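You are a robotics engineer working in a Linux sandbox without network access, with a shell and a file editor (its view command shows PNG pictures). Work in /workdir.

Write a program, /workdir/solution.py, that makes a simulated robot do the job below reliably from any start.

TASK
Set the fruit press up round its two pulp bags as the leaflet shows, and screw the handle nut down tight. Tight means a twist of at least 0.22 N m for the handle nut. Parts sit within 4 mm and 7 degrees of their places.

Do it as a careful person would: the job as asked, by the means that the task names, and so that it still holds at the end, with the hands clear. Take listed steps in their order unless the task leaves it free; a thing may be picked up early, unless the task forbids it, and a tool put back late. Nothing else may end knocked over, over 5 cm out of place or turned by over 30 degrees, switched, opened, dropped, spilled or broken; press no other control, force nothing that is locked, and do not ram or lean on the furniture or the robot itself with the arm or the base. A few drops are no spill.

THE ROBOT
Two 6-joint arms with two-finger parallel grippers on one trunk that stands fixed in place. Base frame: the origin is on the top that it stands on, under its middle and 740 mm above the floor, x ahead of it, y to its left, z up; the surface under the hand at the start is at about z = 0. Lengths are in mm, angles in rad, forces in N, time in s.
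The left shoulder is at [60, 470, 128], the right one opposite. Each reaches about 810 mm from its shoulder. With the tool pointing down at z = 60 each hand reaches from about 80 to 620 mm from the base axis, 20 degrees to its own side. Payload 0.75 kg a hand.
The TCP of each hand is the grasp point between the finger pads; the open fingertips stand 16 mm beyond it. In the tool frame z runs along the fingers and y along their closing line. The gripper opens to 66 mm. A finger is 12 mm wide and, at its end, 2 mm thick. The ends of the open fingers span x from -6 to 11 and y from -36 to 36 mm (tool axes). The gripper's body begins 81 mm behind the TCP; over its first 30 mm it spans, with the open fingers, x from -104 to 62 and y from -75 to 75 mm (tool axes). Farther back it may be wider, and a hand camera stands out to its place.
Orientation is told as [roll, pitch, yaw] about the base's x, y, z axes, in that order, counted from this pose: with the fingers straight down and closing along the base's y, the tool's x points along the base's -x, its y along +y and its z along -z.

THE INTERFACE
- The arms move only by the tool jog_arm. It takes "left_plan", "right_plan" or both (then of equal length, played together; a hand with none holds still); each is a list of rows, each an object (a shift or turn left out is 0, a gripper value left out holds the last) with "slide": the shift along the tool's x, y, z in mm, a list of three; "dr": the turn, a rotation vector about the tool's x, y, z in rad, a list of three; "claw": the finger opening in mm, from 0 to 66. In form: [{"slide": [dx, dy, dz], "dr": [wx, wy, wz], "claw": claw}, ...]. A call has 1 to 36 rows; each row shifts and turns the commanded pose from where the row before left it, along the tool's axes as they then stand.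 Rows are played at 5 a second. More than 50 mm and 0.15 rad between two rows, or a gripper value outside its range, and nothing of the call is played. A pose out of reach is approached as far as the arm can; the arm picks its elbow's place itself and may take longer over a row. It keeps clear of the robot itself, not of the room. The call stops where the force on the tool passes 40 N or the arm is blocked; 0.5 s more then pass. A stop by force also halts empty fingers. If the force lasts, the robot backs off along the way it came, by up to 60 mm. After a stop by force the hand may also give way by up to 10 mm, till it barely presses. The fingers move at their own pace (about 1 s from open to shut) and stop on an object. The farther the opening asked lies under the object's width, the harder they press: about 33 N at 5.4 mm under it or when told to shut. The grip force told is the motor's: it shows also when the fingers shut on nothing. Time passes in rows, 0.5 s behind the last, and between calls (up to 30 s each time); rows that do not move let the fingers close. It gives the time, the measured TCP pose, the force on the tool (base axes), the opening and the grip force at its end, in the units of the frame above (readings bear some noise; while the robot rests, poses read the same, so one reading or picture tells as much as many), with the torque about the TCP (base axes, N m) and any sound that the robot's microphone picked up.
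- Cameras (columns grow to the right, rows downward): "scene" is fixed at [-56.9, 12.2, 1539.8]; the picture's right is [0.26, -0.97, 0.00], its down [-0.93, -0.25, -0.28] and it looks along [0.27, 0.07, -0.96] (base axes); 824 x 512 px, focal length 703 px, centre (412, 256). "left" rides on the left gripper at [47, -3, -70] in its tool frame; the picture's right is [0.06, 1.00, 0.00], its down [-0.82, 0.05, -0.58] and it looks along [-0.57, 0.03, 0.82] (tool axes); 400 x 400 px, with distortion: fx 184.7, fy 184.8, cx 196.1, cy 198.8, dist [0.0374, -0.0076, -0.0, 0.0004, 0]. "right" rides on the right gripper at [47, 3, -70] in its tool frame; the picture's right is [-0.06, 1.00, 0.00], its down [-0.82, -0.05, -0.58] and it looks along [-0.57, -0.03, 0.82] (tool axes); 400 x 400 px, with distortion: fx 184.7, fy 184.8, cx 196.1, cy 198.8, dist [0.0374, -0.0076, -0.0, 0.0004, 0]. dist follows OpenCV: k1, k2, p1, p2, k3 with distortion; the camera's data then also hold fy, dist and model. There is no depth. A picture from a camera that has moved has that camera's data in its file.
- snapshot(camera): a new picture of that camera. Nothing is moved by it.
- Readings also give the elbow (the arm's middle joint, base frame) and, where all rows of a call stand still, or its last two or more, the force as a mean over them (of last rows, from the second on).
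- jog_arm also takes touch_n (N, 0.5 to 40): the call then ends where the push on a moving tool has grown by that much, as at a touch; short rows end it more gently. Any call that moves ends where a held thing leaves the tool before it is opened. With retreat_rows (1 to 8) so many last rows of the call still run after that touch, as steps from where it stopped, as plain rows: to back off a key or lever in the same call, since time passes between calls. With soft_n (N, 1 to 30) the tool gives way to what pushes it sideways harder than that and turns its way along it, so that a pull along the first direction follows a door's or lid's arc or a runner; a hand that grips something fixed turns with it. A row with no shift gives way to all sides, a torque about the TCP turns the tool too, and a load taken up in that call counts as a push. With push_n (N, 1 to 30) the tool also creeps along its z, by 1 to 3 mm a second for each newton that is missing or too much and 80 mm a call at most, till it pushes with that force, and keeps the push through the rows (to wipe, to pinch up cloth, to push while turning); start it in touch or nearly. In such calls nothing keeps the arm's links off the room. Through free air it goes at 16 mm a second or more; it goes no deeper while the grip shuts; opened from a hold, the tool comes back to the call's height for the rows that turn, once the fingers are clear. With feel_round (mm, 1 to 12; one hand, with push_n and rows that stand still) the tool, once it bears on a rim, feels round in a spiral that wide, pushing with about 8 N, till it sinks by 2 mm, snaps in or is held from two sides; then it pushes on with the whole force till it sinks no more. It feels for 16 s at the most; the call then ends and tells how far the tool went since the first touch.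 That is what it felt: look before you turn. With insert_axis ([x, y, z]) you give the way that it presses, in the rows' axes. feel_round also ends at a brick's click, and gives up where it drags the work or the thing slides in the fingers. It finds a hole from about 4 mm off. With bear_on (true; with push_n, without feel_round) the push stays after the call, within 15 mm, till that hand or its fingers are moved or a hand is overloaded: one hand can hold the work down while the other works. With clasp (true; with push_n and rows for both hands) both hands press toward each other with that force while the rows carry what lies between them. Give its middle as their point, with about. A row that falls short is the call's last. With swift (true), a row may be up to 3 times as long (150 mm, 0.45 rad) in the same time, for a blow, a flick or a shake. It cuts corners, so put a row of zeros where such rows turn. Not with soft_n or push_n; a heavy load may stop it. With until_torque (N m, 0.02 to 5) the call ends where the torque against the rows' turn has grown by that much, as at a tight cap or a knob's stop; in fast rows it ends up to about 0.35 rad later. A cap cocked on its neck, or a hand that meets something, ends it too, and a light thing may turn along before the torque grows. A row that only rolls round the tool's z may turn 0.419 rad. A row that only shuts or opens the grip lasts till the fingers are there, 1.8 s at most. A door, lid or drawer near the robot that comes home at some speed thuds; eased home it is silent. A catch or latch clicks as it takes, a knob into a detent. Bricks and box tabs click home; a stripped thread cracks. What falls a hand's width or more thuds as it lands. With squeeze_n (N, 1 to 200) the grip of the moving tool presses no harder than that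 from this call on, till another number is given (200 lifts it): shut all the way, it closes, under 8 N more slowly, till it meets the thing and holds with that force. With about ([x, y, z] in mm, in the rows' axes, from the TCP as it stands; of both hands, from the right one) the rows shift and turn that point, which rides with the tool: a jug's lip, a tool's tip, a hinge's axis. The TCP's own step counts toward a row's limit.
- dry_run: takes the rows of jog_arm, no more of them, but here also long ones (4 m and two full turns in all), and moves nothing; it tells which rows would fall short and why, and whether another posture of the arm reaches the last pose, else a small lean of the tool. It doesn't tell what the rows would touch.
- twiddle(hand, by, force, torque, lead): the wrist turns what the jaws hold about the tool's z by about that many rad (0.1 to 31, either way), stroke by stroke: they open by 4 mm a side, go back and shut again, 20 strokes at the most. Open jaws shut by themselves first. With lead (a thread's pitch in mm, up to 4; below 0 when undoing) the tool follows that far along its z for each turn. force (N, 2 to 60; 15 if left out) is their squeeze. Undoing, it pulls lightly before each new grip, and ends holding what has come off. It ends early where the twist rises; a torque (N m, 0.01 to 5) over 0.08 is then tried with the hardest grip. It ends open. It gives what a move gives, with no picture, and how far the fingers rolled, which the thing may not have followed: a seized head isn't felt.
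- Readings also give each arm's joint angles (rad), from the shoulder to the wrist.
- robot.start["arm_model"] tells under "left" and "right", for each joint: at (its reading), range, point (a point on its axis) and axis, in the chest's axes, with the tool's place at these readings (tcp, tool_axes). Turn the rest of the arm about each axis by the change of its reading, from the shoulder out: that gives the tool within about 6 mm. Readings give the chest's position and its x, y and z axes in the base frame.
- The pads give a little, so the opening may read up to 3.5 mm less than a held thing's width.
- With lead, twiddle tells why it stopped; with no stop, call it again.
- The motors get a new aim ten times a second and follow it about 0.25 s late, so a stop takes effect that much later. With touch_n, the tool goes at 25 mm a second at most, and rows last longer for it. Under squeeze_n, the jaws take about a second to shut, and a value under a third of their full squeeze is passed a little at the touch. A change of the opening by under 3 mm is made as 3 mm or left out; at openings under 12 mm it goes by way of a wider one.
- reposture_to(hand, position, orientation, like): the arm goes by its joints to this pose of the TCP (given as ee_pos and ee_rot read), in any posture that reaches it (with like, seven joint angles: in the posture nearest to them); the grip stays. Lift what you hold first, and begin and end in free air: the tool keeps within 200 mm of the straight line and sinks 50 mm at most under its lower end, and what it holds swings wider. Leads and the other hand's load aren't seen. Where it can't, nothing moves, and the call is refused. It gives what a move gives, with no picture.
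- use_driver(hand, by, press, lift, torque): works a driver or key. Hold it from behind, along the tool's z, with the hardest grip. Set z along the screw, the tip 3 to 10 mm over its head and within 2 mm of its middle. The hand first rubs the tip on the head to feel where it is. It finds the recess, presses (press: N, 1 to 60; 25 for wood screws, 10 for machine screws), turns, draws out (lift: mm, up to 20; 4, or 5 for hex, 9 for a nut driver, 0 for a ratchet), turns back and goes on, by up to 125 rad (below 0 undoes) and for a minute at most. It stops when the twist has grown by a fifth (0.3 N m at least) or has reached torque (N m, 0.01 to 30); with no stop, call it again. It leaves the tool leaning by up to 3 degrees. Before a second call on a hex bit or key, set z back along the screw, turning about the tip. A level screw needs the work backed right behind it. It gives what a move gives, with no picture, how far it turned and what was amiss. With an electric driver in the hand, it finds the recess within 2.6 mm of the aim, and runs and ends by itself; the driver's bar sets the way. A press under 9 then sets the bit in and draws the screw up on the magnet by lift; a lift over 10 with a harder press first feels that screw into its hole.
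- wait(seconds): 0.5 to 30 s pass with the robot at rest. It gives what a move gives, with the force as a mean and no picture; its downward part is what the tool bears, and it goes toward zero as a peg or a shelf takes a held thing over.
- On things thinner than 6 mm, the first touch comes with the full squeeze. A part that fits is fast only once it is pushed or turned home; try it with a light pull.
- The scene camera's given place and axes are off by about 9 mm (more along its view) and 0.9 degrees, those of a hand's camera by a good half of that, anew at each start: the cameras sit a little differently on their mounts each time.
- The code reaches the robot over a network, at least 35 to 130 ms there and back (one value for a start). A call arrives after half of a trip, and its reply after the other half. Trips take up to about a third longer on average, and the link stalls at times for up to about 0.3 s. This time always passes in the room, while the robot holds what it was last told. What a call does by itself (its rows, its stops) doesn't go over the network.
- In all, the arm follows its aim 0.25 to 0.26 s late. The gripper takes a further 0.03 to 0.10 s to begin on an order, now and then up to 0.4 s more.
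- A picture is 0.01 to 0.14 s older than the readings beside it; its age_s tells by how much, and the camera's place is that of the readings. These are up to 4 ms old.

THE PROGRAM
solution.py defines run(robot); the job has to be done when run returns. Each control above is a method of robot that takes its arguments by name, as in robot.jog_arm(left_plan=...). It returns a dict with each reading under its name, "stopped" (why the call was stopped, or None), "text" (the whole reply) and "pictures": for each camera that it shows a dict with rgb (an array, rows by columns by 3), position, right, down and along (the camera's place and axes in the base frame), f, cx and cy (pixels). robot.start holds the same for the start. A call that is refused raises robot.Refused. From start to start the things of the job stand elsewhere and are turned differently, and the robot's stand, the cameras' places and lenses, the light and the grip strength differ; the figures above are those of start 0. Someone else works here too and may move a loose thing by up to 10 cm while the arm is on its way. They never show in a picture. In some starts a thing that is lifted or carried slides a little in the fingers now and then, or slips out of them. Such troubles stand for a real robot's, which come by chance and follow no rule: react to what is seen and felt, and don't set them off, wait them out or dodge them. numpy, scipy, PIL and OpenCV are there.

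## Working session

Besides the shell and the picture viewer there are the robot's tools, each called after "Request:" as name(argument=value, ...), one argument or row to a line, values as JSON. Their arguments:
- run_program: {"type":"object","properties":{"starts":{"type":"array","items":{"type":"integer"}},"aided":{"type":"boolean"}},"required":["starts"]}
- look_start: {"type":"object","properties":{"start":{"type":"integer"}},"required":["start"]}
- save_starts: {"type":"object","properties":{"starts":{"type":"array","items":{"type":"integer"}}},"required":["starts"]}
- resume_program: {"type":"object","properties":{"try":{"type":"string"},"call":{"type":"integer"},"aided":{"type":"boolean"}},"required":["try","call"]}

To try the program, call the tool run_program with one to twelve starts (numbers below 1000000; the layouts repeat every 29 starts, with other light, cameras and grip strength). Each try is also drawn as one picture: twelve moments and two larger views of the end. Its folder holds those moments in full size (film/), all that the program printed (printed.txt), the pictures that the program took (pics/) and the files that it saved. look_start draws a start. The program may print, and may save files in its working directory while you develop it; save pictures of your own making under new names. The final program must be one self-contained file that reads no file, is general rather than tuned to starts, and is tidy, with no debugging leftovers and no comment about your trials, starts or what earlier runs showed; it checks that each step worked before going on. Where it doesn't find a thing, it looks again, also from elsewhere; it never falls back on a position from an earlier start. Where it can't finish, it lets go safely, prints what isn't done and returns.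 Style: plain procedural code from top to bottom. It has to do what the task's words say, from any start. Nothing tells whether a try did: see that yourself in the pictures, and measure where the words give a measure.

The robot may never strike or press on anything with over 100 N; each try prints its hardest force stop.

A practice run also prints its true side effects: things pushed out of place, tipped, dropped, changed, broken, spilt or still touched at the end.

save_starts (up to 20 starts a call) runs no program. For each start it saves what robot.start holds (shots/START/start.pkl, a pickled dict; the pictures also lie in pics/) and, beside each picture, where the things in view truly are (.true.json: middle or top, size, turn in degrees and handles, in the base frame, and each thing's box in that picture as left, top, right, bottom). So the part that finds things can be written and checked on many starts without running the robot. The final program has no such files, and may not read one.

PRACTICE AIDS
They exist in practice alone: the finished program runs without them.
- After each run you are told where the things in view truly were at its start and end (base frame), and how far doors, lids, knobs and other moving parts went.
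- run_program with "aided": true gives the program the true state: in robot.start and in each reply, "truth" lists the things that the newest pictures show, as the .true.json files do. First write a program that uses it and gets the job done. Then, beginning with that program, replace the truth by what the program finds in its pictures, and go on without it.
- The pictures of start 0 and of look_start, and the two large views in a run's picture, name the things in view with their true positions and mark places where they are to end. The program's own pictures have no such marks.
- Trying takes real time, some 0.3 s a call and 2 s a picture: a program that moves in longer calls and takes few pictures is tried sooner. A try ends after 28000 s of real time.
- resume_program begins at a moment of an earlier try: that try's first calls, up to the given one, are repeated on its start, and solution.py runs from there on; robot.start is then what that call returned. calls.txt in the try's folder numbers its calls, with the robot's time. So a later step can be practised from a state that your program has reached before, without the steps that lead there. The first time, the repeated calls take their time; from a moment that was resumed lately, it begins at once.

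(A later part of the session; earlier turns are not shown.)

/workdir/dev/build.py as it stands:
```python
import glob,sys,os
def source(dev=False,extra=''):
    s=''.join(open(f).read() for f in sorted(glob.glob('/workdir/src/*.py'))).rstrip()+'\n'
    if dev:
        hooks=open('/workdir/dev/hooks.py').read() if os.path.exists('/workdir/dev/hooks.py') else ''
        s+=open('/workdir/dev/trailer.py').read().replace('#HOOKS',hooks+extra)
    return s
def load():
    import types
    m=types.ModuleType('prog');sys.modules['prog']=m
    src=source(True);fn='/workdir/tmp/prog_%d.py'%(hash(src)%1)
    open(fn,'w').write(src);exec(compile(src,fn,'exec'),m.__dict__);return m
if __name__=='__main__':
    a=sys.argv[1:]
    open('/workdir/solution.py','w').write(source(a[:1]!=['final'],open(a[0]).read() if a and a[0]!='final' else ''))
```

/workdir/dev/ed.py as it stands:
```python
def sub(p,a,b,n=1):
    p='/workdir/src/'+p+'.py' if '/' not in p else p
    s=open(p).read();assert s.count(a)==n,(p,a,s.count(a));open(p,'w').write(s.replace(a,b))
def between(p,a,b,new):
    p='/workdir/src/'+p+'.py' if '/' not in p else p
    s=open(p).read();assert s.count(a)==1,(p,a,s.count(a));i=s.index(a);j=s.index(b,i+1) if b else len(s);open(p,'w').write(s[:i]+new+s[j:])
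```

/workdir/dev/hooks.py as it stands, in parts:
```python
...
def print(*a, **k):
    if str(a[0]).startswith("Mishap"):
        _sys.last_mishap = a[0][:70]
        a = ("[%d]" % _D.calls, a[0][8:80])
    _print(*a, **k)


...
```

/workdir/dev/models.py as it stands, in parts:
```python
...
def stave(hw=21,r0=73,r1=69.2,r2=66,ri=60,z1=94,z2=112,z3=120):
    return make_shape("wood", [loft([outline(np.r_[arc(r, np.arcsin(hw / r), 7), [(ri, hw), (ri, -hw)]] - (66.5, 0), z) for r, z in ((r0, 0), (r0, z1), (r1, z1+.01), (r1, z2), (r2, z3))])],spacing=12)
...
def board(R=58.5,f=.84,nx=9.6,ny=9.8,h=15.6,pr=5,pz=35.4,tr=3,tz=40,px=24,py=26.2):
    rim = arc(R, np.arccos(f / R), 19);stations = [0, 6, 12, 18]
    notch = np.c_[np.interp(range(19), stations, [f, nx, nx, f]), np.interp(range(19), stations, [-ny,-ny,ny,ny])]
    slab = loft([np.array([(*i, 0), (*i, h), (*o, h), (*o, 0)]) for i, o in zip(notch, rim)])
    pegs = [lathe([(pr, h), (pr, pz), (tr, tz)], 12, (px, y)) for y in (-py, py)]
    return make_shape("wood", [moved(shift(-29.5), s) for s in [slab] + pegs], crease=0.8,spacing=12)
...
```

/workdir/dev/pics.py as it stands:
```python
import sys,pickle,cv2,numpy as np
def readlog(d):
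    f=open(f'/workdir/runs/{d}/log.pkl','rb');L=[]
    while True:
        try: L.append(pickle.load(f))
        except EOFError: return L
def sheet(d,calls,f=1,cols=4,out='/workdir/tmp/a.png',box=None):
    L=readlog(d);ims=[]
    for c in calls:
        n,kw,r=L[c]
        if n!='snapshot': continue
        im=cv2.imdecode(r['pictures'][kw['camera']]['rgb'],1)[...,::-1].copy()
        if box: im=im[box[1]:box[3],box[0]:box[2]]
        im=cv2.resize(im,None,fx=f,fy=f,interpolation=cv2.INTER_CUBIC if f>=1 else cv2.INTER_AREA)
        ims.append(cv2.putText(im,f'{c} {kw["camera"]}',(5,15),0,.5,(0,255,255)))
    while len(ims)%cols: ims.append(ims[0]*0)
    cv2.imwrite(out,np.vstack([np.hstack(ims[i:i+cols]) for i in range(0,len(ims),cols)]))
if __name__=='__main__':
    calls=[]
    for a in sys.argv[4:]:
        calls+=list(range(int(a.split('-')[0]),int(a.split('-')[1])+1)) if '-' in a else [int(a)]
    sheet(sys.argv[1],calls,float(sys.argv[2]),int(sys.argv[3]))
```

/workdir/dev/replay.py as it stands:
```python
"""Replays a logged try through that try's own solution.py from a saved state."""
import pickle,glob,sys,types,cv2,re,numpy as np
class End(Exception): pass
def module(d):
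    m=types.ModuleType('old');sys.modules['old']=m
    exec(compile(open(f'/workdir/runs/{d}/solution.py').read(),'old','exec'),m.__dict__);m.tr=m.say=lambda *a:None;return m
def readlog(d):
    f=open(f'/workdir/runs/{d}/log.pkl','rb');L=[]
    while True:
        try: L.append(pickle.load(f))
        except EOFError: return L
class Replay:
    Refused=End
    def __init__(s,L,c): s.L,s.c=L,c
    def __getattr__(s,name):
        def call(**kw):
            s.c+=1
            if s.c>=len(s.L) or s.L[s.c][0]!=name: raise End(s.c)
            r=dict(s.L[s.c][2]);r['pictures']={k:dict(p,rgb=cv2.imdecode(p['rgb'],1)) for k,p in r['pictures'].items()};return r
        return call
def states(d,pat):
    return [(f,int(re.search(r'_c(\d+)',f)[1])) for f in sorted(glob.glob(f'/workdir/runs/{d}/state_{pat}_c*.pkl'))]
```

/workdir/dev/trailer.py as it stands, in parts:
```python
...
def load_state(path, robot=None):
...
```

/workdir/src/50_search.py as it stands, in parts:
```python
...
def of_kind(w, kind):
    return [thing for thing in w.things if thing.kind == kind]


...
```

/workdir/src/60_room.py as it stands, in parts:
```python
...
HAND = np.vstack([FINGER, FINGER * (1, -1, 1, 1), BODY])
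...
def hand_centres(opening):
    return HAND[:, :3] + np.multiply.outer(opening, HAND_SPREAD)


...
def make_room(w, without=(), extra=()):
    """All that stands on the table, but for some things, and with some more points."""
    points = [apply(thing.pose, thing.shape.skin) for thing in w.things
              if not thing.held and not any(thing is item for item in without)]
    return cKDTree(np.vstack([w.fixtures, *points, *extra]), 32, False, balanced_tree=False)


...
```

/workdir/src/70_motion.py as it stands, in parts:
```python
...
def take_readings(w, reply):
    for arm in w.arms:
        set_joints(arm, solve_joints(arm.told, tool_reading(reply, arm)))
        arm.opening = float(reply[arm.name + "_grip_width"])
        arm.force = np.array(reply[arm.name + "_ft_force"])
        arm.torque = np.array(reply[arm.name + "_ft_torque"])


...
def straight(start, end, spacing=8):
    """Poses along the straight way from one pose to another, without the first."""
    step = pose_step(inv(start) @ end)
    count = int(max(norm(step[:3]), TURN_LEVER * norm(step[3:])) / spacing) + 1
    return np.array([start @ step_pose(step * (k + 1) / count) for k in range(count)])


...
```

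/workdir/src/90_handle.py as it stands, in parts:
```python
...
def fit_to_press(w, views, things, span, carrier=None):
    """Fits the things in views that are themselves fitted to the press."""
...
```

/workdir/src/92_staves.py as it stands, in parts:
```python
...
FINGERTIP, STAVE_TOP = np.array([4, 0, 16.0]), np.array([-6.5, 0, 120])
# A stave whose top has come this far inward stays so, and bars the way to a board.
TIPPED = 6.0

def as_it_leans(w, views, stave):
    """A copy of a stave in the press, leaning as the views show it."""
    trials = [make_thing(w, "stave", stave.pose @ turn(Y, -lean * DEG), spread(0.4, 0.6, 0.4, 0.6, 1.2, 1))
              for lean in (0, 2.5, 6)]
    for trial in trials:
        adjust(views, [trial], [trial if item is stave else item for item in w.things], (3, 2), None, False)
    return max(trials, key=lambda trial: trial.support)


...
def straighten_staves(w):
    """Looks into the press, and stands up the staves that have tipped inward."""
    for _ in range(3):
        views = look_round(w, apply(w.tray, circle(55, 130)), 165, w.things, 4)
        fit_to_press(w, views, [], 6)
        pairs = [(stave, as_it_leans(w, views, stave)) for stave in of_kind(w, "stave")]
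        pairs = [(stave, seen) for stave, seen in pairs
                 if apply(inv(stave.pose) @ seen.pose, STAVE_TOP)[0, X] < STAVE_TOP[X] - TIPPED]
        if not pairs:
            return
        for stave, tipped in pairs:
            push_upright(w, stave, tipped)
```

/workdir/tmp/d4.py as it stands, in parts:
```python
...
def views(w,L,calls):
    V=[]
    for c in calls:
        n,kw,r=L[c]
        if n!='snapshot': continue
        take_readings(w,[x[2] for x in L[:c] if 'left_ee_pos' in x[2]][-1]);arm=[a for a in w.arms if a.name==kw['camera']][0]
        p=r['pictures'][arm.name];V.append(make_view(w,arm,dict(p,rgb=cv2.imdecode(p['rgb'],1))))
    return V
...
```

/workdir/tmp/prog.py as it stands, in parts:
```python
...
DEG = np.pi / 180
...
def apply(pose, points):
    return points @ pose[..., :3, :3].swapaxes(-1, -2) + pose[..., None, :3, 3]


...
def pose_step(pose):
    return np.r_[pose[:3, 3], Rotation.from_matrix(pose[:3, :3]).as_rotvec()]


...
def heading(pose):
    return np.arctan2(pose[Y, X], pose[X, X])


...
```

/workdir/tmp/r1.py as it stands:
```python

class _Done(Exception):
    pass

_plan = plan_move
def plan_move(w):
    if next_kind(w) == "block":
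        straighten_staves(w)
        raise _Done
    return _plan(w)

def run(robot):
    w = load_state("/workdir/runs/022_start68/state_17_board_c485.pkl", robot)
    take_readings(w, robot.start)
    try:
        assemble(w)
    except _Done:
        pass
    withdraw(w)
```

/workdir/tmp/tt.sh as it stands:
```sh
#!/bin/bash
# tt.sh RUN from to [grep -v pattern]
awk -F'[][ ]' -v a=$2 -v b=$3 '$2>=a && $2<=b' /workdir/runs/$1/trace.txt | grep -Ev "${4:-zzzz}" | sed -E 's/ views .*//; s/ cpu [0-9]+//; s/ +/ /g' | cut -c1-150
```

View /workdir/tmp/a.png

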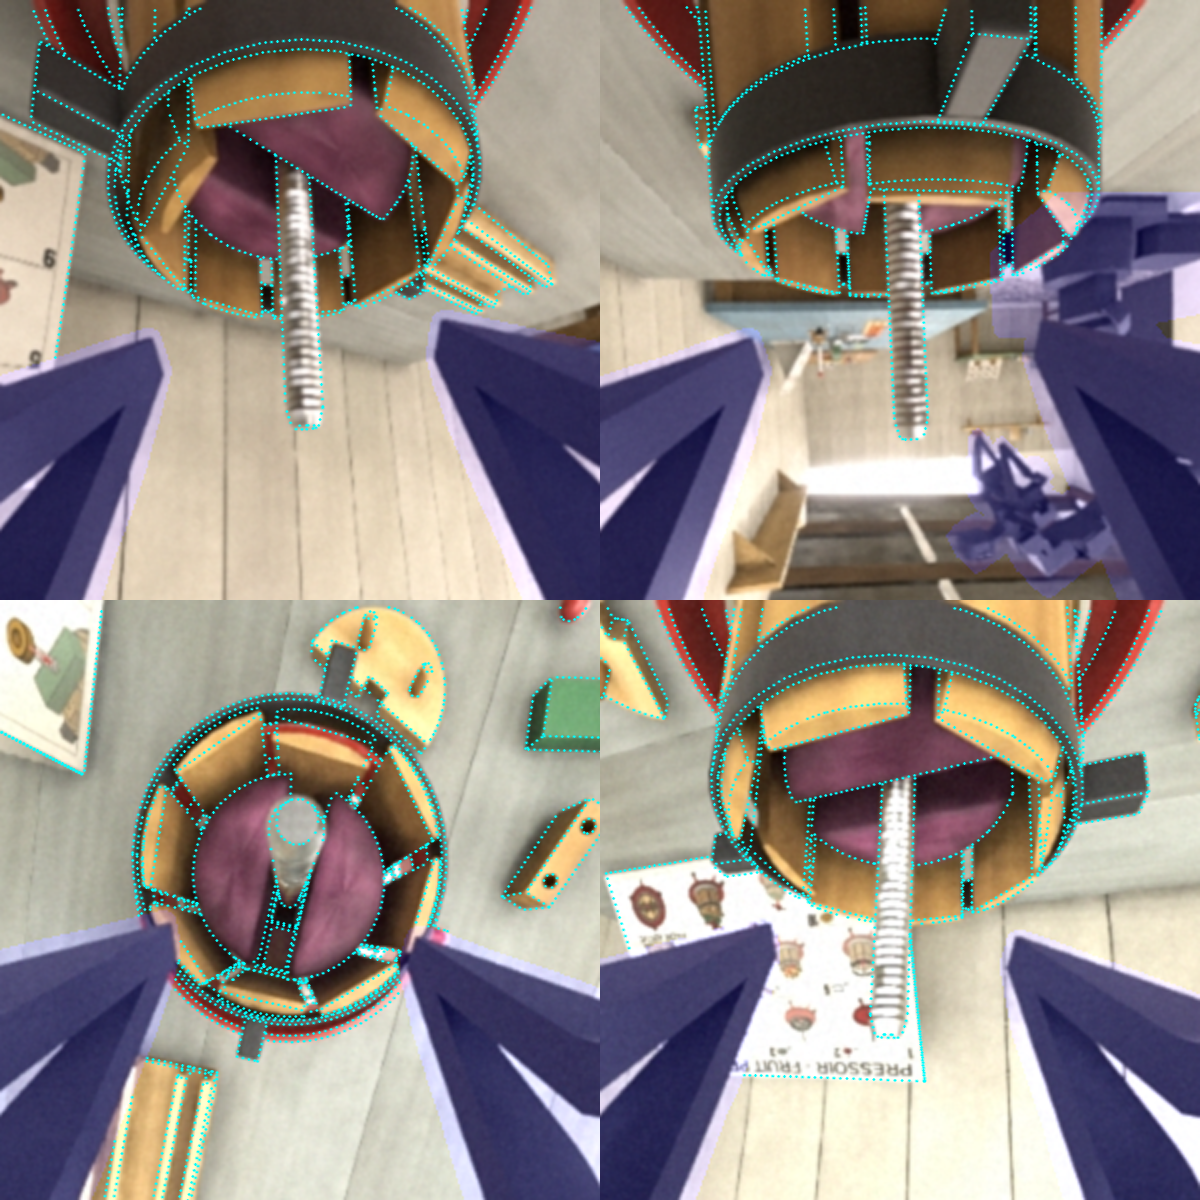

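```bash
cd /workdir; python - <<'E'
import sys;sys.path.insert(0,'dev')
from ed import *
sub('92_staves','for lean in (0, 2.5, 6)]','for lean in range(-1, 8)]')
sub('92_staves','''# A stave whose top has come this far inward stays so, and bars the way to a board.
TIPPED = 6.0''','''# A stave whose top has come this close to the spindle bars the way to a board.
TIPPED = 54.0''')
sub('92_staves','''                 if apply(inv(stave.pose) @ seen.pose, STAVE_TOP)[0, X] < STAVE_TOP[X] - TIPPED]''','''                 if norm(apply(inv(w.tray) @ seen.pose, STAVE_TOP)[0, :2]) < TIPPED]''')
E
cat > tmp/d5.py <<'E'
import sys;sys.path.insert(0,'tmp')
from d4 import *
import time
def show(d,st,calls):
    L=readlog(d);w=load_state(st);V=views(w,L,calls);t0=time.time();fit_to_press(w,V,[],6);o=[]
    for t in of_kind(w,'stave'):
        r=as_it_leans(w,V,t);o.append((round(heading(inv(w.tray)@t.pose)/DEG/45)*45%360,'%.1f(%.2f)'%(norm(apply(inv(w.tray)@r.pose,STAVE_TOP)[0,:2]),r.support)))
    print(d,calls,len(V),*[x for _,x in sorted(o)],'%.0fs'%(time.time()-t0))
show('023_start68','runs/022_start68/state_17_board_c485.pkl',range(1,11))
show('023_start68',glob.glob('runs/023_start68/state_03_*')[0],range(70,80))
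show('023_start68',glob.glob('runs/023_start68/state_03_*')[0],range(111,121))
show('022_start68','runs/022_start68/state_19_board_c541.pkl',range(657,675))
show('022_start70',glob.glob('runs/022_start70/state_*_board_c681.pkl')[0],range(680,682))
E
timeout 300 python tmp/d5.py; tmp/tt.sh 022_start70 681 1370 "glide|route|settle|travel|fill|fit " | grep -E "RECOVER|MOVE|seated|UNPL" | cut -c1-130
```

```text
023_start68 range(1, 11) 4 60.1(0.75) 59.8(0.69) 57.1(0.61) 59.8(0.67) 60.2(0.65) 60.7(0.72) 48.8(0.65) 57.7(0.70) 2s
023_start68 range(70, 80) 4 56.5(0.72) 57.1(0.68) 60.4(0.65) 61.3(0.67) 64.6(0.65) 59.5(0.63) 59.8(0.69) 55.8(0.74) 2s
023_start68 range(111, 121) 4 59.0(0.64) 59.6(0.54) 60.6(0.61) 61.8(0.70) 61.0(0.68) 60.2(0.67) 60.5(0.72) 59.2(0.74) 2s
022_start68 range(657, 675) 7 61.7(0.00) 60.2(0.74) 60.8(0.87) 63.0(0.00) 62.8(0.00) 62.4(0.00) 59.8(0.00) 61.8(0.00) 1s
022_start70 range(680, 682) 2 48.5(0.66) 60.2(0.68) 61.3(0.56) 58.9(0.74) 58.0(0.55) 59.9(0.54) 47.2(0.48) 56.4(0.56) 1s
[681 1462] seated (-1.1 0.2 0.2 | -0.3 -0.3 -0.4)
[681 1462] ==== MOVE 24 board right press usual tilt 30/30 w 10 from [ 391. -119. 20.] to [369. 104. 148.] lift [ 0. 0. 38.]
[747 1578] RECOVER [362.99 74.97 218.51] Mishap: a board does not go down into its place.
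[750 1581] ==== MOVE 24 board right table held tilt 53/43 w 11 from [346. 99. 220.] to [ 155. -100. 0.] lift [ 0. 0. 38.]
[782 1656] ==== MOVE 25 board left press usual tilt 10/10 w 10 from [155. -98. 20.] to [369. 104. 148.] lift [ 0. 0. 38.]
[834 1750] RECOVER [364.01 127.84 217.56] Mishap: a board does not go down into its place.
[837 1753] ==== MOVE 25 board left table held tilt 28/9 w 11 from [343. 108. 222.] to [305. 400. 0.] lift [ 0. 0. 38.]
[870 1824] ==== MOVE 26 board left press usual tilt 30/30 w 10 from [308. 402. 21.] to [428. 104. 148.] lift [ 0. 0. 38.]
[941 1958] RECOVER [430.61 128.98 216.93] Mishap: a board does not go down into its place.
[944 1964] ==== MOVE 26 board left table held tilt 29/13 w 10 from [441. 108. 219.] to [305. 375. 0.] lift [24. 0. 29.]
[981 2042] ==== MOVE 27 board left press usual tilt 20/20 w 10 from [310. 378. 22.] to [369. 104. 148.] lift [ 0. 0. 38.]
[1035 2149] RECOVER [363.04 77.57 217.52] Mishap: a board does not go down into its place.
[1038 2152] ==== MOVE 27 board left table held tilt 53/41 w 11 from [343. 103. 221.] to [305. 375. 0.] lift [ 0. 0. 38.]
[1069 2223] ==== MOVE 28 board left press usual tilt 20/20 w 10 from [305. 375. 21.] to [369. 104. 148.] lift [ 0. 0. 38.]
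[1145 2347] RECOVER [358.34 129.09 196.67] Mishap: a board does not go down into its place.
[1148 2351] ==== MOVE 28 board left hand held tilt 95/28 w 10 from [342. 104. 224.] to [155. -74. 125.] lift [ 0. 0. 38.]
[1158 2370] ==== MOVE 28 board right table held tilt 55/40 w 10 from [172. -69. 129.] to [ 155. -100. 0.] lift [ 0. 0. 38.]
[1191 2438] ==== MOVE 29 board right press usual tilt 30/30 w 10 from [ 447. -257. 20.] to [369. 104. 148.] lift [ 0. 0. 38.]
[1282 2611] RECOVER [259.19 77.75 144.09] Mishap: a board slipped out of the right hand.
[1314 2699] ==== MOVE 30 board left table AWKWARD slant 0 tilt 61/30 w 10 from [368. 115. 176.] to [305. 400. 0.] lift [-17. -17. 
[1321 2716] ==== MOVE 31 board left table held tilt 60/31 w 10 from [350. 99. 204.] to [305. 400. 0.] lift [ 0. 0. 38.]
[1333 2735] ==== MOVE 32 board right press usual tilt 40/40 w 10 from [157. -98. 20.] to [369. 104. 148.] lift [ 0. 0. 38.]
[1363 2781] seated (-0.0 0.2 0.9 | -0.2 0.2 0.7)
[1363 2781] ==== MOVE 33 board left press usual tilt 30/30 w 10 from [305. 401. 21.] to [428. 104. 148.] lift [ 0. 0. 38.]
```

```bash
cd /workdir; python dev/build.py tmp/r1.py
```

```text
(no output)
```

Request:
resume_program(
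  try="022_start68",
  call=483,
)

```text
start 68: the program ran to its end; ended at 1170 s after 125 calls; force stops 0; side effects: none; picture: runs/024_start68/film.png
truly, at the start (base frame, mm): press base middle [423.0, 82.0, 124.0], turned -91.0 degrees; cage floor middle [325.0, 325.0, 12.0], turned -90.0 degrees; oak stave middle [507.0, 534.0, 68.0], turned -58.0 degrees; oak stave middle [671.0, 391.0, 60.0], turned 62.0 degrees; oak stave middle [659.0, 320.0, 60.0], turned 151.0 degrees; oak stave middle [209.0, 306.0, 60.0], turned 139.0 degrees; oak stave middle [437.0, 346.0, 60.0], turned -87.0 degrees; oak stave middle [625.0, 134.0, 60.0], turned 71.0 degrees; oak stave middle [657.0, 263.0, 60.0], turned 91.0 degrees; oak stave middle [604.0, 601.0, 60.0], turned -65.0 degrees; cage hoop middle [298.0, 569.0, 9.0], turned -163.0 degrees; pulp bag middle [548.0, -114.0, 46.0], turned -113.0 degrees; half-moon board middle [389.0, -112.0, 20.0], turned 157.0 degrees; press block middle [217.0, -4.0, 17.0], turned 163.0 degrees; pulp bag middle [526.0, -275.0, 46.0], turned -95.0 degrees; half-moon board middle [374.0, -391.0, 20.0], turned -51.0 degrees
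truly, at the end (base frame, mm): press base middle [422.0, 82.0, 124.0], turned -91.0 degrees; cage floor middle [427.0, 83.0, 62.0], turned -90.0 degrees; oak stave middle [475.0, 129.0, 116.0], turned -44.0 degrees; oak stave middle [361.0, 83.0, 116.0], turned 89.0 degrees; oak stave middle [427.0, 15.0, 116.0], turned 179.0 degrees; oak stave middle [380.0, 35.0, 116.0], turned 135.0 degrees; oak stave middle [494.0, 82.0, 116.0], turned -90.0 degrees; oak stave middle [474.0, 35.0, 116.0], turned -135.0 degrees; oak stave middle [381.0, 130.0, 116.0], turned 44.0 degrees; oak stave middle [428.0, 148.0, 116.0], turned 0.0 degrees; cage hoop middle [428.0, 81.0, 159.0], turned -90.0 degrees; pulp bag middle [397.0, 83.0, 102.0], turned 89.0 degrees; half-moon board middle [397.0, 79.0, 168.0], turned 95.0 degrees; press block middle [217.0, -4.0, 17.0], turned 163.0 degrees; half-moon board middle [457.0, 83.0, 168.0], turned -86.0 degrees; press block middle [365.0, -226.0, 17.0], turned 57.0 degrees
[10 916s] PUSH stave 270
[125 1170s] END cpu 15 MB 127
```

```bash
cd /workdir; tmp/tt.sh 024_start68 0 130 "route|travel|settle|locate|fill" | awk '/LEAN/{printf "%s:%s ", $4,$6; next} {print}' | head -100; python dev/pics.py 024_start68 1.2 4 20-34
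```

```text
[0 882] RECOVER None None
[10 916] CHECK
315:57.7 135:59.8 225:60.7 45:59.8 90:57.2 0:60.2 270:48.8 180:60.2 [11 920] fingers left 0 -> 0.0
[13 924] glide 42 err [-0.8 -0.1 -0.2] F [ 2.3 -3.6 0.3] Tz 0.04
[14 926] glide 27 err [0.3 1.4 0.5] F [ 1. -0.5 0.9] Tz 0.03
[15 927] glide 13 err [1.1 0.2 1.6] F [-1.2 4.5 1.1] Tz -0.07
[16 928] glide 11 err [-0.2 0. -1. ] F [ 1.5 -4. 1.1] Tz 0.07
[17 930] glide 28 err [-0.2 0.2 -1.7] F [ 1.3 0. -1.8] Tz -0.02
[18 932] glide 43 err [-1.6 -0.7 1.4] F [-1.7 3.6 -1.9] Tz -0.01
[28 965] CHECK
315:56.7 135:60.5 225:59.6 45:59.8 90:60.1 0:59.6 270:59.2 180:60.2 [28 965] ==== MOVE 1 board right press usual tilt 30/30 w 10 from [ 389. -115. 20.] to [399. 80. 148.] lift [ 0. 0. 38.]
[33 983] glide 50 err [-1.1 -0.5 0.2] F [0.3 0.7 1.3] Tz 0.04
[34 984] glide 22 err [-0.7 0.5 -0.5] F [0.8 1. 1.5] Tz 0.04
[35 986] fingers right 0 -> 9.0
[36 987] glide 38 err [ 0.8 -0.2 -2.3] F [ 1. 1. -2.7] Tz -0.02
[39 993] fit (-2.2 -1.5 2.0 | -0.2 0.2 -1.2) sup 0.81 n 343
[40 995] glide 5 err [ 0.3 1.2 -0. ] F [ 0.2 0.6 -0.1] Tz -0.01
[41 996] glide 26 err [-0.4 0.6 0.9] F [-1.9 -1.1 -1. ] Tz -0.02
[43 996] fit (0.1 0.0 -0.4 | -0.0 0.3 -0.2) sup 0.81 n 320
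[44 998] glide 9 err [-0.5 -1.1 -3.4] F [1.3 2.8 0.6] Tz 0.00
[45 1000] glide 9 err [-0.1 -0. 0.2] F [0.3 1.2 0.5] Tz -0.03
[46 1001] glide 9 err [0.1 0.4 1.8] F [0.2 0.6 0.7] Tz 0.01
[47 1002] glide 2 err [-0.1 -0.1 0.3] F [0. 0.2 0.4] Tz -0.02
[47 1002] lower True (0.4 0.0 -0.9 | -0.2 0.0 -0.3)
[48 1009] glide 11 err [0.2 0.7 1. ] F [-3.8 -5.8 -3.3] Tz 0.00
[49 1010] glide 9 err [-0.3 0.5 -1. ] F [4.6 6.5 0.6] Tz -0.03
[50 1012] glide 9 err [ 0.9 -0.4 0.3] F [3.6 5.4 0.5] Tz -0.04
[50 1012] lower True (-0.6 -0.0 0.3 | 0.0 0.1 -0.1)
[51 1012] fingers right 20.8 -> 21.0
[52 1015] glide 55 err [-0.4 -0. -0.2] F [2.9 6.1 2.1] Tz -0.01
[54 1015] CHECK (-0.1 1.4 0.4 | 0.0 0.1 1.2) sup 0.75 n 165
[54 1015] seated (-0.1 1.4 0.4 | 0.0 0.1 1.2)
[54 1015] ==== MOVE 2 board right table usual tilt 0/0 w 10 from [ 372. -394. 20.] to [130. 100. 0.] lift [ 0. 0. 38.]
[58 1028] glide 48 err [0.3 0.2 2.8] F [ 0.2 -0.9 1.1] Tz 0.03
[59 1030] glide 25 err [ 0.1 0.5 -0.3] F [0.7 0.4 1.7] Tz -0.01
[60 1031] fingers right 0 -> 9.0
[61 1033] glide 38 err [-0.8 0.2 -0.7] F [ 0.1 0.8 -2. ] Tz 0.00
[64 1039] fit (1.1 -0.6 2.7 | -0.4 -0.3 0.6) sup 0.88 n 412
[65 1041] glide 17 err [0. 0.3 0.6] F [-1. 0.5 0.5] Tz 0.00
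[67 1041] fit (-0.2 0.0 0.1 | -0.2 0.5 -0.2) sup 0.88 n 455
[68 1043] glide 9 err [0.5 0.3 1.4] F [-0.1 1.4 0.7] Tz 0.00
[69 1044] glide 8 err [ 0.4 0.2 -0.8] F [0.6 0.8 0.5] Tz 0.01
[70 1045] glide 8 err [-0.1 -0.4 0.7] F [0. 0.8 0.7] Tz 0.01
[71 1046] glide 6 err [0.6 0.6 1.9] F [-0.4 -0.9 9.9] Tz 0.05
[72 1047] glide 2 err [0.4 0.8 1.8] F [-0.2 -2.4 10.7] Tz 0.00
[72 1047] lower True (1.0 0.8 0.6 | 0.2 0.3 -0.7)
[73 1049] fingers right 20.8 -> 21.0
[74 1051] glide 55 err [-1.7 -0.6 -2.8] F [ 0.2 -0.1 -1.6] Tz 0.02
[85 1082] CHECK
315:56.9 135:60.3 225:61.2 45:60.0 90:60.1 0:59.4 270:59.4 180:60.0 [85 1082] ==== MOVE 3 board left press usual tilt 40/40 w 10 from [130. 100. 19.] to [458. 79. 148.] lift [ 0. 0. 38.]
[89 1095] glide 47 err [ 2.1 1.5 -0.1] F [-0.1 1.5 0.9] Tz 0.06
[90 1096] glide 21 err [ 0. -1.6 0.9] F [0.3 2.5 0.8] Tz 0.05
[91 1097] glide 1 err [-0.1 -1.4 0.6] F [-0.1 -0.6 1.2] Tz -0.04
[92 1098] glide 2 err [-0.3 0.9 -1.6] F [-0.3 -1.3 -1.1] Tz -0.01
[93 1099] fingers left 0 -> 9.0
[94 1101] glide 38 err [ 0.4 0.3 -1.5] F [ 0.5 -0.5 -3.2] Tz -0.09
[97 1109] fit (2.2 -1.8 2.1 | 0.1 1.2 0.4) sup 0.76 n 411
[98 1111] glide 4 err [ 1.8 -0.5 -1.1] F [ 4.3 -2.6 2.3] Tz 0.00
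[99 1113] glide 27 err [ 1. 0.5 -0.5] F [ 5.2 -2.5 1.3] Tz 0.00
[100 1114] glide 1 err [ 0.7 0.8 -0.4] F [ 0.4 1.1 -1.8] Tz 0.08
[102 1114] fit (-0.0 -0.1 -0.4 | 0.0 -0.4 -0.1) sup 0.68 n 336
[103 1116] glide 9 err [0.8 0.8 2.3] F [ 1.2 -0.6 -0.5] Tz 0.03
[104 1117] glide 7 err [ 0.3 0.5 -0.6] F [ 2.4 -0.5 0.8] Tz -0.04
[105 1118] glide 7 err [ 0.3 -0.4 -0.2] F [ 1. -0.4 1.6] Tz -0.01
[106 1120] glide 7 err [ 0.3 -0.2 0.8] F [0.3 0.1 0.2] Tz 0.00
[106 1120] lower True (0.8 -0.2 -0.1 | -0.4 -0.5 0.2)
[107 1126] glide 10 err [-0.5 0.4 -1.5] F [ 4.2 -2. -0.7] Tz 0.00
[108 1128] glide 9 err [ 0.3 -0.7 2.5] F [ 2. -0.7 1.7] Tz 0.04
[109 1129] glide 6 err [ 0.2 -0.1 0.1] F [ 1. -0.1 1.5] Tz -0.01
[110 1130] glide 5 err [0.2 0.5 1.8] F [-0.1 1.3 6. ] Tz -0.02
[110 1130] lower True (0.4 0.3 0.6 | -0.1 0.1 -0.1)
[111 1131] fingers left 20.8 -> 20.7
[112 1133] glide 55 err [-3.2 -1.4 -2.9] F [ 2.9 -1.6 -0.3] Tz 0.02
[114 1133] CHECK (-0.4 1.7 0.3 | 0.1 0.5 4.8) sup 0.80 n 203
[114 1133] seated (-0.4 1.7 0.3 | 0.1 0.5 4.8)
[124 1164] CHECK
315:58.7 135:59.7 225:60.9 45:60.1 90:59.9 0:59.4 270:59.8 180:60.2 
```

```bash
cd /workdir; cat > tmp/d6.py <<'E'
import sys,re,glob
kinds=sys.argv[1].split(',')
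for d in sys.argv[2:]:
    T=open(f'runs/{d}/trace.txt').read().split('\n');mv=None
    for i,l in enumerate(T):
        if '==== MOVE' in l: mv=l.split();st=i
        if 'seated' in l and mv[5] in kinds:
            seg=T[st:i]
            low=[x for x in seg if 'lower' in x][-1].split('lower')[1].split(None,1)[1]
            gl=[x for x in seg if 'glide' in x]
            g=lambda x:re.sub(r' +',' ',x.split('err')[1].split('Tz')[0])
            print(d[4:],mv[5],mv[6][0],mv[mv.index('tilt')+1].split('/')[1],'j%d'%sum('jiggle' in x for x in seg),'SEAT',l.split('seated')[1],'| low',low.split('|')[0],'F',g(gl[-2]).split('F')[1],'back',g(gl[-1]).split('F')[0])
E
python tmp/d6.py board $(ls runs | grep '^02[1-4]'); python tmp/d6.py block $(ls runs | grep '^02[1-4]') | cut -c1-75
```

```text
start35 board r 10 j0 SEAT  (-0.5 -0.1 0.1 | 0.1 -0.4 0.0) | low (-0.9 -0.0 -0.3  F  [-0.4 -2.3 6.9]  back  [-0.1 2. 1.1] 
start35 board r 30 j0 SEAT  (-0.1 0.3 0.2 | 0.0 0.3 0.7) | low (0.6 0.8 0.0  F  [-0.3 -1.7 7. ]  back  [ 0.6 -2.1 0.6] 
start36 board r 30 j0 SEAT  (-1.5 -0.8 0.7 | -0.3 -0.3 -0.7) | low (-1.2 0.1 -0.2  F  [3.6 6. 1.3]  back  [ 0. -1.4 0.4] 
start36 board l 30 j0 SEAT  (2.3 0.5 0.5 | 0.5 0.8 0.3) | low (1.0 -0.1 0.3  F  [0.4 0.8 6.1]  back  [-0.5 -0.8 -0.8] 
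start55 board r 30 j1 SEAT  (-0.8 2.8 -0.0 | 0.6 -0.1 4.5) | low (-3.3 1.6 0.5  F  [2.1 4.2 0.7]  back  [ 0.1 0.5 -1.6] 
start55 board l 40 j1 SEAT  (-1.3 -2.8 -0.0 | -0.1 0.0 -2.9) | low (0.9 -0.6 1.5  F  [1. 0.7 4.4]  back  [-4.7 -5.6 -4.1] 
start38 board r 30 j0 SEAT  (0.4 -0.8 0.5 | -0.2 -0.3 -0.2) | low (0.4 -0.2 -0.2  F  [3.1 6.4 1.7]  back  [-0.3 -0.1 -0.4] 
start38 board l 40 j0 SEAT  (2.1 0.4 0.6 | 0.1 0.3 -0.4) | low (2.1 -0.8 1.5  F  [-0.3 0.7 7.6]  back  [-0.6 -0.3 -1. ] 
start51 board r 30 j0 SEAT  (-0.3 0.4 0.5 | -0.3 0.2 0.3) | low (-0.3 -0.4 0.5  F  [2.4 3.6 2.2]  back  [ 0.3 -0.6 -1.7] 
start51 board l 50 j0 SEAT  (0.1 1.3 0.0 | 0.1 -0.1 0.3) | low (0.2 -0.7 0.4  F  [ 2.9 -0.4 6. ]  back  [ 0.6 1.8 -0.7] 
start52 board r 30 j2 SEAT  (-1.8 -1.4 0.5 | -0.1 0.0 -1.3) | low (-0.2 -0.6 0.2  F  [-0.8 0.6 3.1]  back  [-0.4 -0.1 -0.9] 
start52 board l 30 j0 SEAT  (1.8 -0.7 0.2 | 0.2 0.5 -2.5) | low (1.6 0.0 1.2  F  [0.4 2.5 5.6]  back  [-0. 0.2 0.3] 
start60 board r 20 j0 SEAT  (-0.6 -0.4 0.2 | -0.1 -0.1 -0.0) | low (-0.3 0.3 -0.4  F  [2.5 4.8 1.2]  back  [-1.9 1.6 0.1] 
start60 board l 40 j0 SEAT  (0.1 0.2 0.0 | 0.1 0.1 -0.1) | low (0.4 -1.4 1.2  F  [0.2 1.8 6.4]  back  [ 0. 0.5 -1. ] 
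start63 board l 20 j0 SEAT  (-1.1 1.0 0.3 | -0.2 -0.2 -0.1) | low (-1.2 0.1 0.4  F  [-0.2 2. 6.7]  back  [-0. 0.5 -0.9] 
start63 board l 30 j0 SEAT  (0.8 -0.9 0.3 | 0.2 1.0 -3.1) | low (1.1 0.2 0.2  F  [0.3 0.7 4.2]  back  [ 1. -0.5 -1.9] 
start64 board r 10 j0 SEAT  (-0.7 0.9 0.4 | 0.1 -0.4 0.3) | low (-0.9 0.2 0.8  F  [-0.3 -1.4 12.4]  back  [ 0.8 -0.3 -2.7] 
start64 board r 30 j1 SEAT  (1.9 -0.2 0.5 | 0.3 -0.7 -1.1) | low (0.4 -0.9 1.9  F  [ 1.5 -0.7 5.1]  back  [ 1.6 -1.1 -1.4] 
start66 board l 10 j0 SEAT  (-0.2 -0.9 0.4 | -0.2 -0.2 -0.0) | low (-1.4 -0.0 1.1  F  [-0.7 1.9 10.3]  back  [-0.1 -0.8 -0.8] 
start66 board l 30 j0 SEAT  (-0.3 -0.4 0.4 | 0.3 0.2 0.4) | low (0.1 -1.1 0.4  F  [ 2.7 -2.5 4.6]  back  [-0.5 0. -1.6] 
start68 board r 30 j1 SEAT  (0.7 3.3 0.4 | -0.7 1.1 2.3) | low (-3.0 1.7 -1.5  F  [4.3 4.2 2.1]  back  [-0.8 0.2 -1.3] 
start70 board r 40 j0 SEAT  (-0.0 0.2 0.9 | -0.2 0.2 0.7) | low (-0.1 -0.6 0.7  F  [-0.9 -1. 2.4]  back  [-1. -0. 2.] 
start70 board l 30 j0 SEAT  (1.1 0.4 0.4 | -0.0 0.4 -0.9) | low (0.6 -0.1 0.8  F  [-1.3 2.4 6.8]  back  [-2.8 -2.9 -2.8] 
start71 board l 10 j0 SEAT  (-0.7 -0.1 0.7 | -0.2 -0.4 -1.0) | low (-0.9 0.5 0.7  F  [ 0.1 0.1 10.8]  back  [-0.7 -0.8 -4.8] 
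start71 board l 30 j0 SEAT  (-0.2 -1.0 -0.0 | 0.4 0.3 -0.3) | low (0.2 -1.1 0.2  F  [-0.6 0.9 6. ]  back  [-1. 1.2 -1.2] 
start75 board r 20 j0 SEAT  (0.4 0.2 0.5 | 0.3 -0.1 -0.3) | low (0.2 -0.0 0.5  F  [1.5 4.6 1.1]  back  [-1.8 -0.3 -4.3] 
start75 board r 30 j0 SEAT  (-1.1 -0.7 0.3 | -0.2 0.1 0.0) | low (-0.5 0.9 0.9  F  [-1.1 -1.4 8.8]  back  [ 1.1 -1.6 -3.8] 
start79 board r 10 j0 SEAT  (-0.7 -0.8 -0.2 | 0.1 0.6 1.3) | low (-0.8 -0.6 -0.1  F  [0.7 0.3 6.7]  back  [-1.1 0.8 -0.8] 
start79 board r 20 j0 SEAT  (0.5 0.6 0.1 | -0.3 -0.1 -0.7) | low (-0.4 0.9 0.3  F  [1.4 0.8 6.8]  back  [ 1. -0.6 -2.8] 
start68 board r 30 j3 SEAT  (2.0 0.9 0.5 | 0.0 0.3 5.0) | low (-0.6 -0.9 -0.6  F  [3.2 3.5 3.6]  back  [-1.1 -0.1 -0.9] 
start68 board l 40 j0 SEAT  (-1.5 -0.3 0.2 | 0.1 0.4 3.1) | low (-0.0 -0.6 0.0  F  [ 2. -0.8 2.7]  back  [-4.1 -3.3 -2.7] 
start68 board r 30 j0 SEAT  (-0.1 1.4 0.4 | 0.0 0.1 1.2) | low (-0.6 -0.0 0.3  F  [3.6 5.4 0.5]  back  [-0.4 -0. -0.2] 
start68 board l 40 j0 SEAT  (-0.4 1.7 0.3 | 0.1 0.5 4.8) | low (0.4 0.3 0.6  F  [-0.1 1.3 6. ]  back  [-3.2 -1.4 -2.9] 
start35 block r 20 j0 SEAT  (-1.0 0.8 -0.7 | -0.7 -0.0 0.6) | low (0.3 0.3 
start35 block r 20 j1 SEAT  (0.5 -0.2 -0.2 | 1.2 0.3 -0.6) | low (-0.8 -0.2
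start36 block r 50 j1 SEAT  (1.5 0.7 -0.0 | 0.8 -0.2 -0.3) | low (2.1 -1.5 
start36 block l 20 j1 SEAT  (0.9 0.0 0.3 | -0.1 0.4 -0.2) | low (0.2 0.6 0.
start55 block l 20 j0 SEAT  (-0.5 -3.5 -1.3 | -6.3 -0.2 -0.3) | low (0.8 0.
start55 block l 20 j0 SEAT  (-0.5 -1.7 -0.9 | -4.7 -0.0 0.5) | low (0.7 0.4
start38 block l 30 j0 SEAT  (-0.3 2.0 -0.8 | 3.7 -0.2 -0.9) | low (-0.5 0.3
start38 block r 60 j1 SEAT  (-0.7 0.9 0.4 | -0.7 0.1 0.2) | low (-0.2 -0.4 
start51 block l 20 j0 SEAT  (-0.1 -2.7 -1.0 | -4.9 -0.7 -0.1) | low (0.0 -1
start51 block l 20 j0 SEAT  (-0.1 -2.1 -1.1 | -3.7 -0.2 -0.5) | low (0.1 -1
start52 block r 60 j0 SEAT  (0.4 -0.0 0.1 | 0.2 -0.2 0.2) | low (-0.5 0.1 -
start52 block l 20 j0 SEAT  (-2.2 0.1 0.5 | -0.3 0.0 0.1) | low (-0.9 -0.3 
start60 block l 20 j0 SEAT  (-1.8 -0.8 0.2 | -1.4 -0.1 -0.5) | low (-1.0 -0
start60 block r 50 j0 SEAT  (-0.7 0.2 -0.2 | -0.6 -0.0 0.5) | low (-0.4 0.7
start63 block l 40 j0 SEAT  (0.4 0.2 0.2 | -1.0 -0.2 0.2) | low (-0.5 0.1 1
start63 block l 20 j0 SEAT  (0.0 1.6 0.4 | 0.2 0.0 0.1) | low (-0.7 0.4 0.7
start64 block r 20 j1 SEAT  (3.3 2.1 -0.2 | -0.7 0.0 -0.7) | low (0.5 0.7 2
start64 block r 20 j0 SEAT  (-1.2 -1.2 -0.0 | 1.0 0.5 0.1) | low (-0.2 0.3 
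start66 block l 20 j0 SEAT  (-0.1 1.1 -0.0 | 2.7 -0.2 -0.9) | low (-0.5 -0.
start66 block l 20 j0 SEAT  (-0.5 -1.2 -0.4 | -0.4 -0.2 -0.1) | low (-0.2 -
start70 block l 20 j0 SEAT  (0.9 1.7 -0.7 | 5.1 0.1 -0.6) | low (0.2 0.1 0.
start70 block l 20 j0 SEAT  (-0.1 1.4 0.1 | 3.9 0.1 0.5) | low (-1.1 0.4 0.
start71 block l 20 j0 SEAT  (1.2 0.3 -0.0 | 0.0 -0.2 -0.3) | low (0.9 0.4 0
start71 block l 20 j0 SEAT  (-0.8 1.9 0.0 | 0.5 -0.2 0.3) | low (-0.4 1.0 0
start75 block r 20 j0 SEAT  (0.1 -1.7 0.1 | -0.8 0.3 -0.3) | low (0.1 -0.1 
start75 block r 30 j0 SEAT  (-0.2 -1.9 0.0 | -1.3 0.0 0.8) | low (-0.4 0.2 
start79 block r 20 j0 SEAT  (-1.1 -1.7 -0.0 | 0.9 -0.2 0.5) | low (-1.3 -0.
start79 block r 20 j0 SEAT  (-0.8 -0.6 -0.3 | 0.6 -0.2 0.3) | low (0.4 -0.2
```

```bash
cd /workdir; cat > tmp/d7.py <<'E'
import sys;sys.path.insert(0,'tmp')
from d4 import *
for d in sys.argv[2:]:
  L=readlog(d);T=open(f'runs/{d}/trace.txt').read().split('\n');S=states(d,'??_*')
  for i,l in enumerate(T):
    if '==== MOVE' in l: mv=l.split()
    if 'seated' in l and mv[5]==sys.argv[1]:
        c=int(l[1:].split()[0]);k=c-3
        f=[f for f,cc in S if cc>=c]
        if not f: continue
        w=load_state(f[0]);arm=[a for a in w.arms if a.name==mv[6]][0];o=[];Ts=[];J=[]
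        for j in (k-1,k,k+1):
            take_readings(w,L[j][2]);Ts.append(arm.tool);J.append(arm.joints)
        op=L[k][2][arm.name+'_grip_width']
        sp=cKDTree(apply(w.things[0].pose,w.shapes['spindle'].skin));rest=make_room(w)
        way=straight(Ts[1],Ts[2],4)
        g=lambda room:min((room.query(apply(t,hand_centres(op)))[0]-HAND[:,3]).min() for t in way)
        s1,s2=pose_step(inv(Ts[0])@Ts[1]),pose_step(inv(Ts[1])@Ts[2])
        print(d[4:],mv[6][0],l.split('seated')[1],'open',s1[:3].round(1),'back',s2[:3].round(1),(s2[3:]/DEG).round(1),'spindle %.1f'%g(sp),'q',J[1].round(2)[2:])
E
timeout 300 python tmp/d7.py board 021_start55 022_start{38,52,63,70,75} 023_start68 024_start68;  python dev/pics.py 024_start68 1.5 2 101 102 113 114
```

```text
start55 r  (-0.8 2.8 -0.0 | 0.6 -0.1 4.5) open [0.5 0.4 1.9] back [  0.4   0.2 -53.4] [ 0.1  0.1 -0.1] spindle 23.8 q [ 0.73 -0.    1.21 -0.06]
start55 l  (-1.3 -2.8 -0.0 | -0.1 0.0 -2.9) open [ 0.7 -0.2  0.1] back [  0.7  -6.9 -50.2] [0.7 0.1 0.1] spindle 12.3 q [ 1.69  0.39  0.71 -0.62]
start38 r  (0.4 -0.8 0.5 | -0.2 -0.3 -0.2) open [0.4 0.1 0.3] back [  0.4   0.2 -54.7] [ 0.  -0.2 -0.3] spindle 21.2 q [ 0.81 -0.09  1.16 -0.01]
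start38 l  (2.1 0.4 0.6 | 0.1 0.3 -0.4) open [ 3.  -0.5  1.7] back [  0.7  -0.7 -54.3] [-0.3  0.3  0.6] spindle 14.2 q [ 1.74  0.44  0.64 -0.6 ]
start52 r  (-1.8 -1.4 0.5 | -0.1 0.0 -1.3) open [ 1.1 -2.5  2.7] back [  1.    0.1 -54.8] [0.1 0.1 0. ] spindle 17.2 q [ 1.32 -0.87  0.7   1.22]
start52 l  (1.8 -0.7 0.2 | 0.2 0.5 -2.5) open [-0.1 -0.7  1.6] back [  0.   -0.  -55.4] [ 0.1  0.3 -0.4] spindle 16.5 q [ 1.52  0.53  1.13 -1.13]
start63 l  (-1.1 1.0 0.3 | -0.2 -0.2 -0.1) open [ 0.6 -2.   1.8] back [  0.7   0.2 -54.3] [-0.4 -0.2 -0.2] spindle 18.9 q [ 1.58  0.09  1.09 -0.33]
start63 l  (0.8 -0.9 0.3 | 0.2 1.0 -3.1) open [ 1.1 -0.2  1.9] back [  0.5   0.9 -53.1] [ 0.1  0.  -0.1] spindle 16.3 q [ 1.46  0.44  1.16 -1.14]
start70 r  (-0.0 0.2 0.9 | -0.2 0.2 0.7) open [ 1.7 -0.3  2.2] back [ -0.6   0.5 -57.1] [-0.  0. -0.] spindle 20.9 q [ 1.   -0.46  1.    0.72]
start70 l  (1.1 0.4 0.4 | -0.0 0.4 -0.9) open [-0.8 -3.7 -0.2] back [ -0.5   3.9 -52. ] [-0.6 -0.9  0.5] spindle 14.5 q [1.67 0.27 0.82 2.67]
start75 r  (0.4 0.2 0.5 | 0.3 -0.1 -0.3) open [ 0.1  0.1 -0. ] back [  3.1  -0.3 -51.6] [ 0.1 -0.  -0.2] spindle 6.8 q [ 0.89 -0.29  1.55  1.16]
start75 r  (-1.1 -0.7 0.3 | -0.2 0.1 0.0) open [-0.2  0.2  0. ] back [  3.3  -1.1 -52.6] [0.4 0.3 0.4] spindle 16.8 q [ 1.42  0.44  1.07 -0.91]
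start68 r  (2.0 0.9 0.5 | 0.0 0.3 5.0) open [0.1 0.3 0. ] back [  1.    0.9 -54.5] [0.1 0.2 0. ] spindle 22.9 q [ 0.85  0.01  1.11 -0.04]
start68 r  (-0.1 1.4 0.4 | 0.0 0.1 1.2) open [-0.1 -0.2 -0.7] back [  0.3   0.3 -55. ] [-0.  -0.  -0.1] spindle 22.6 q [ 0.83  0.02  1.13 -0.06]
```

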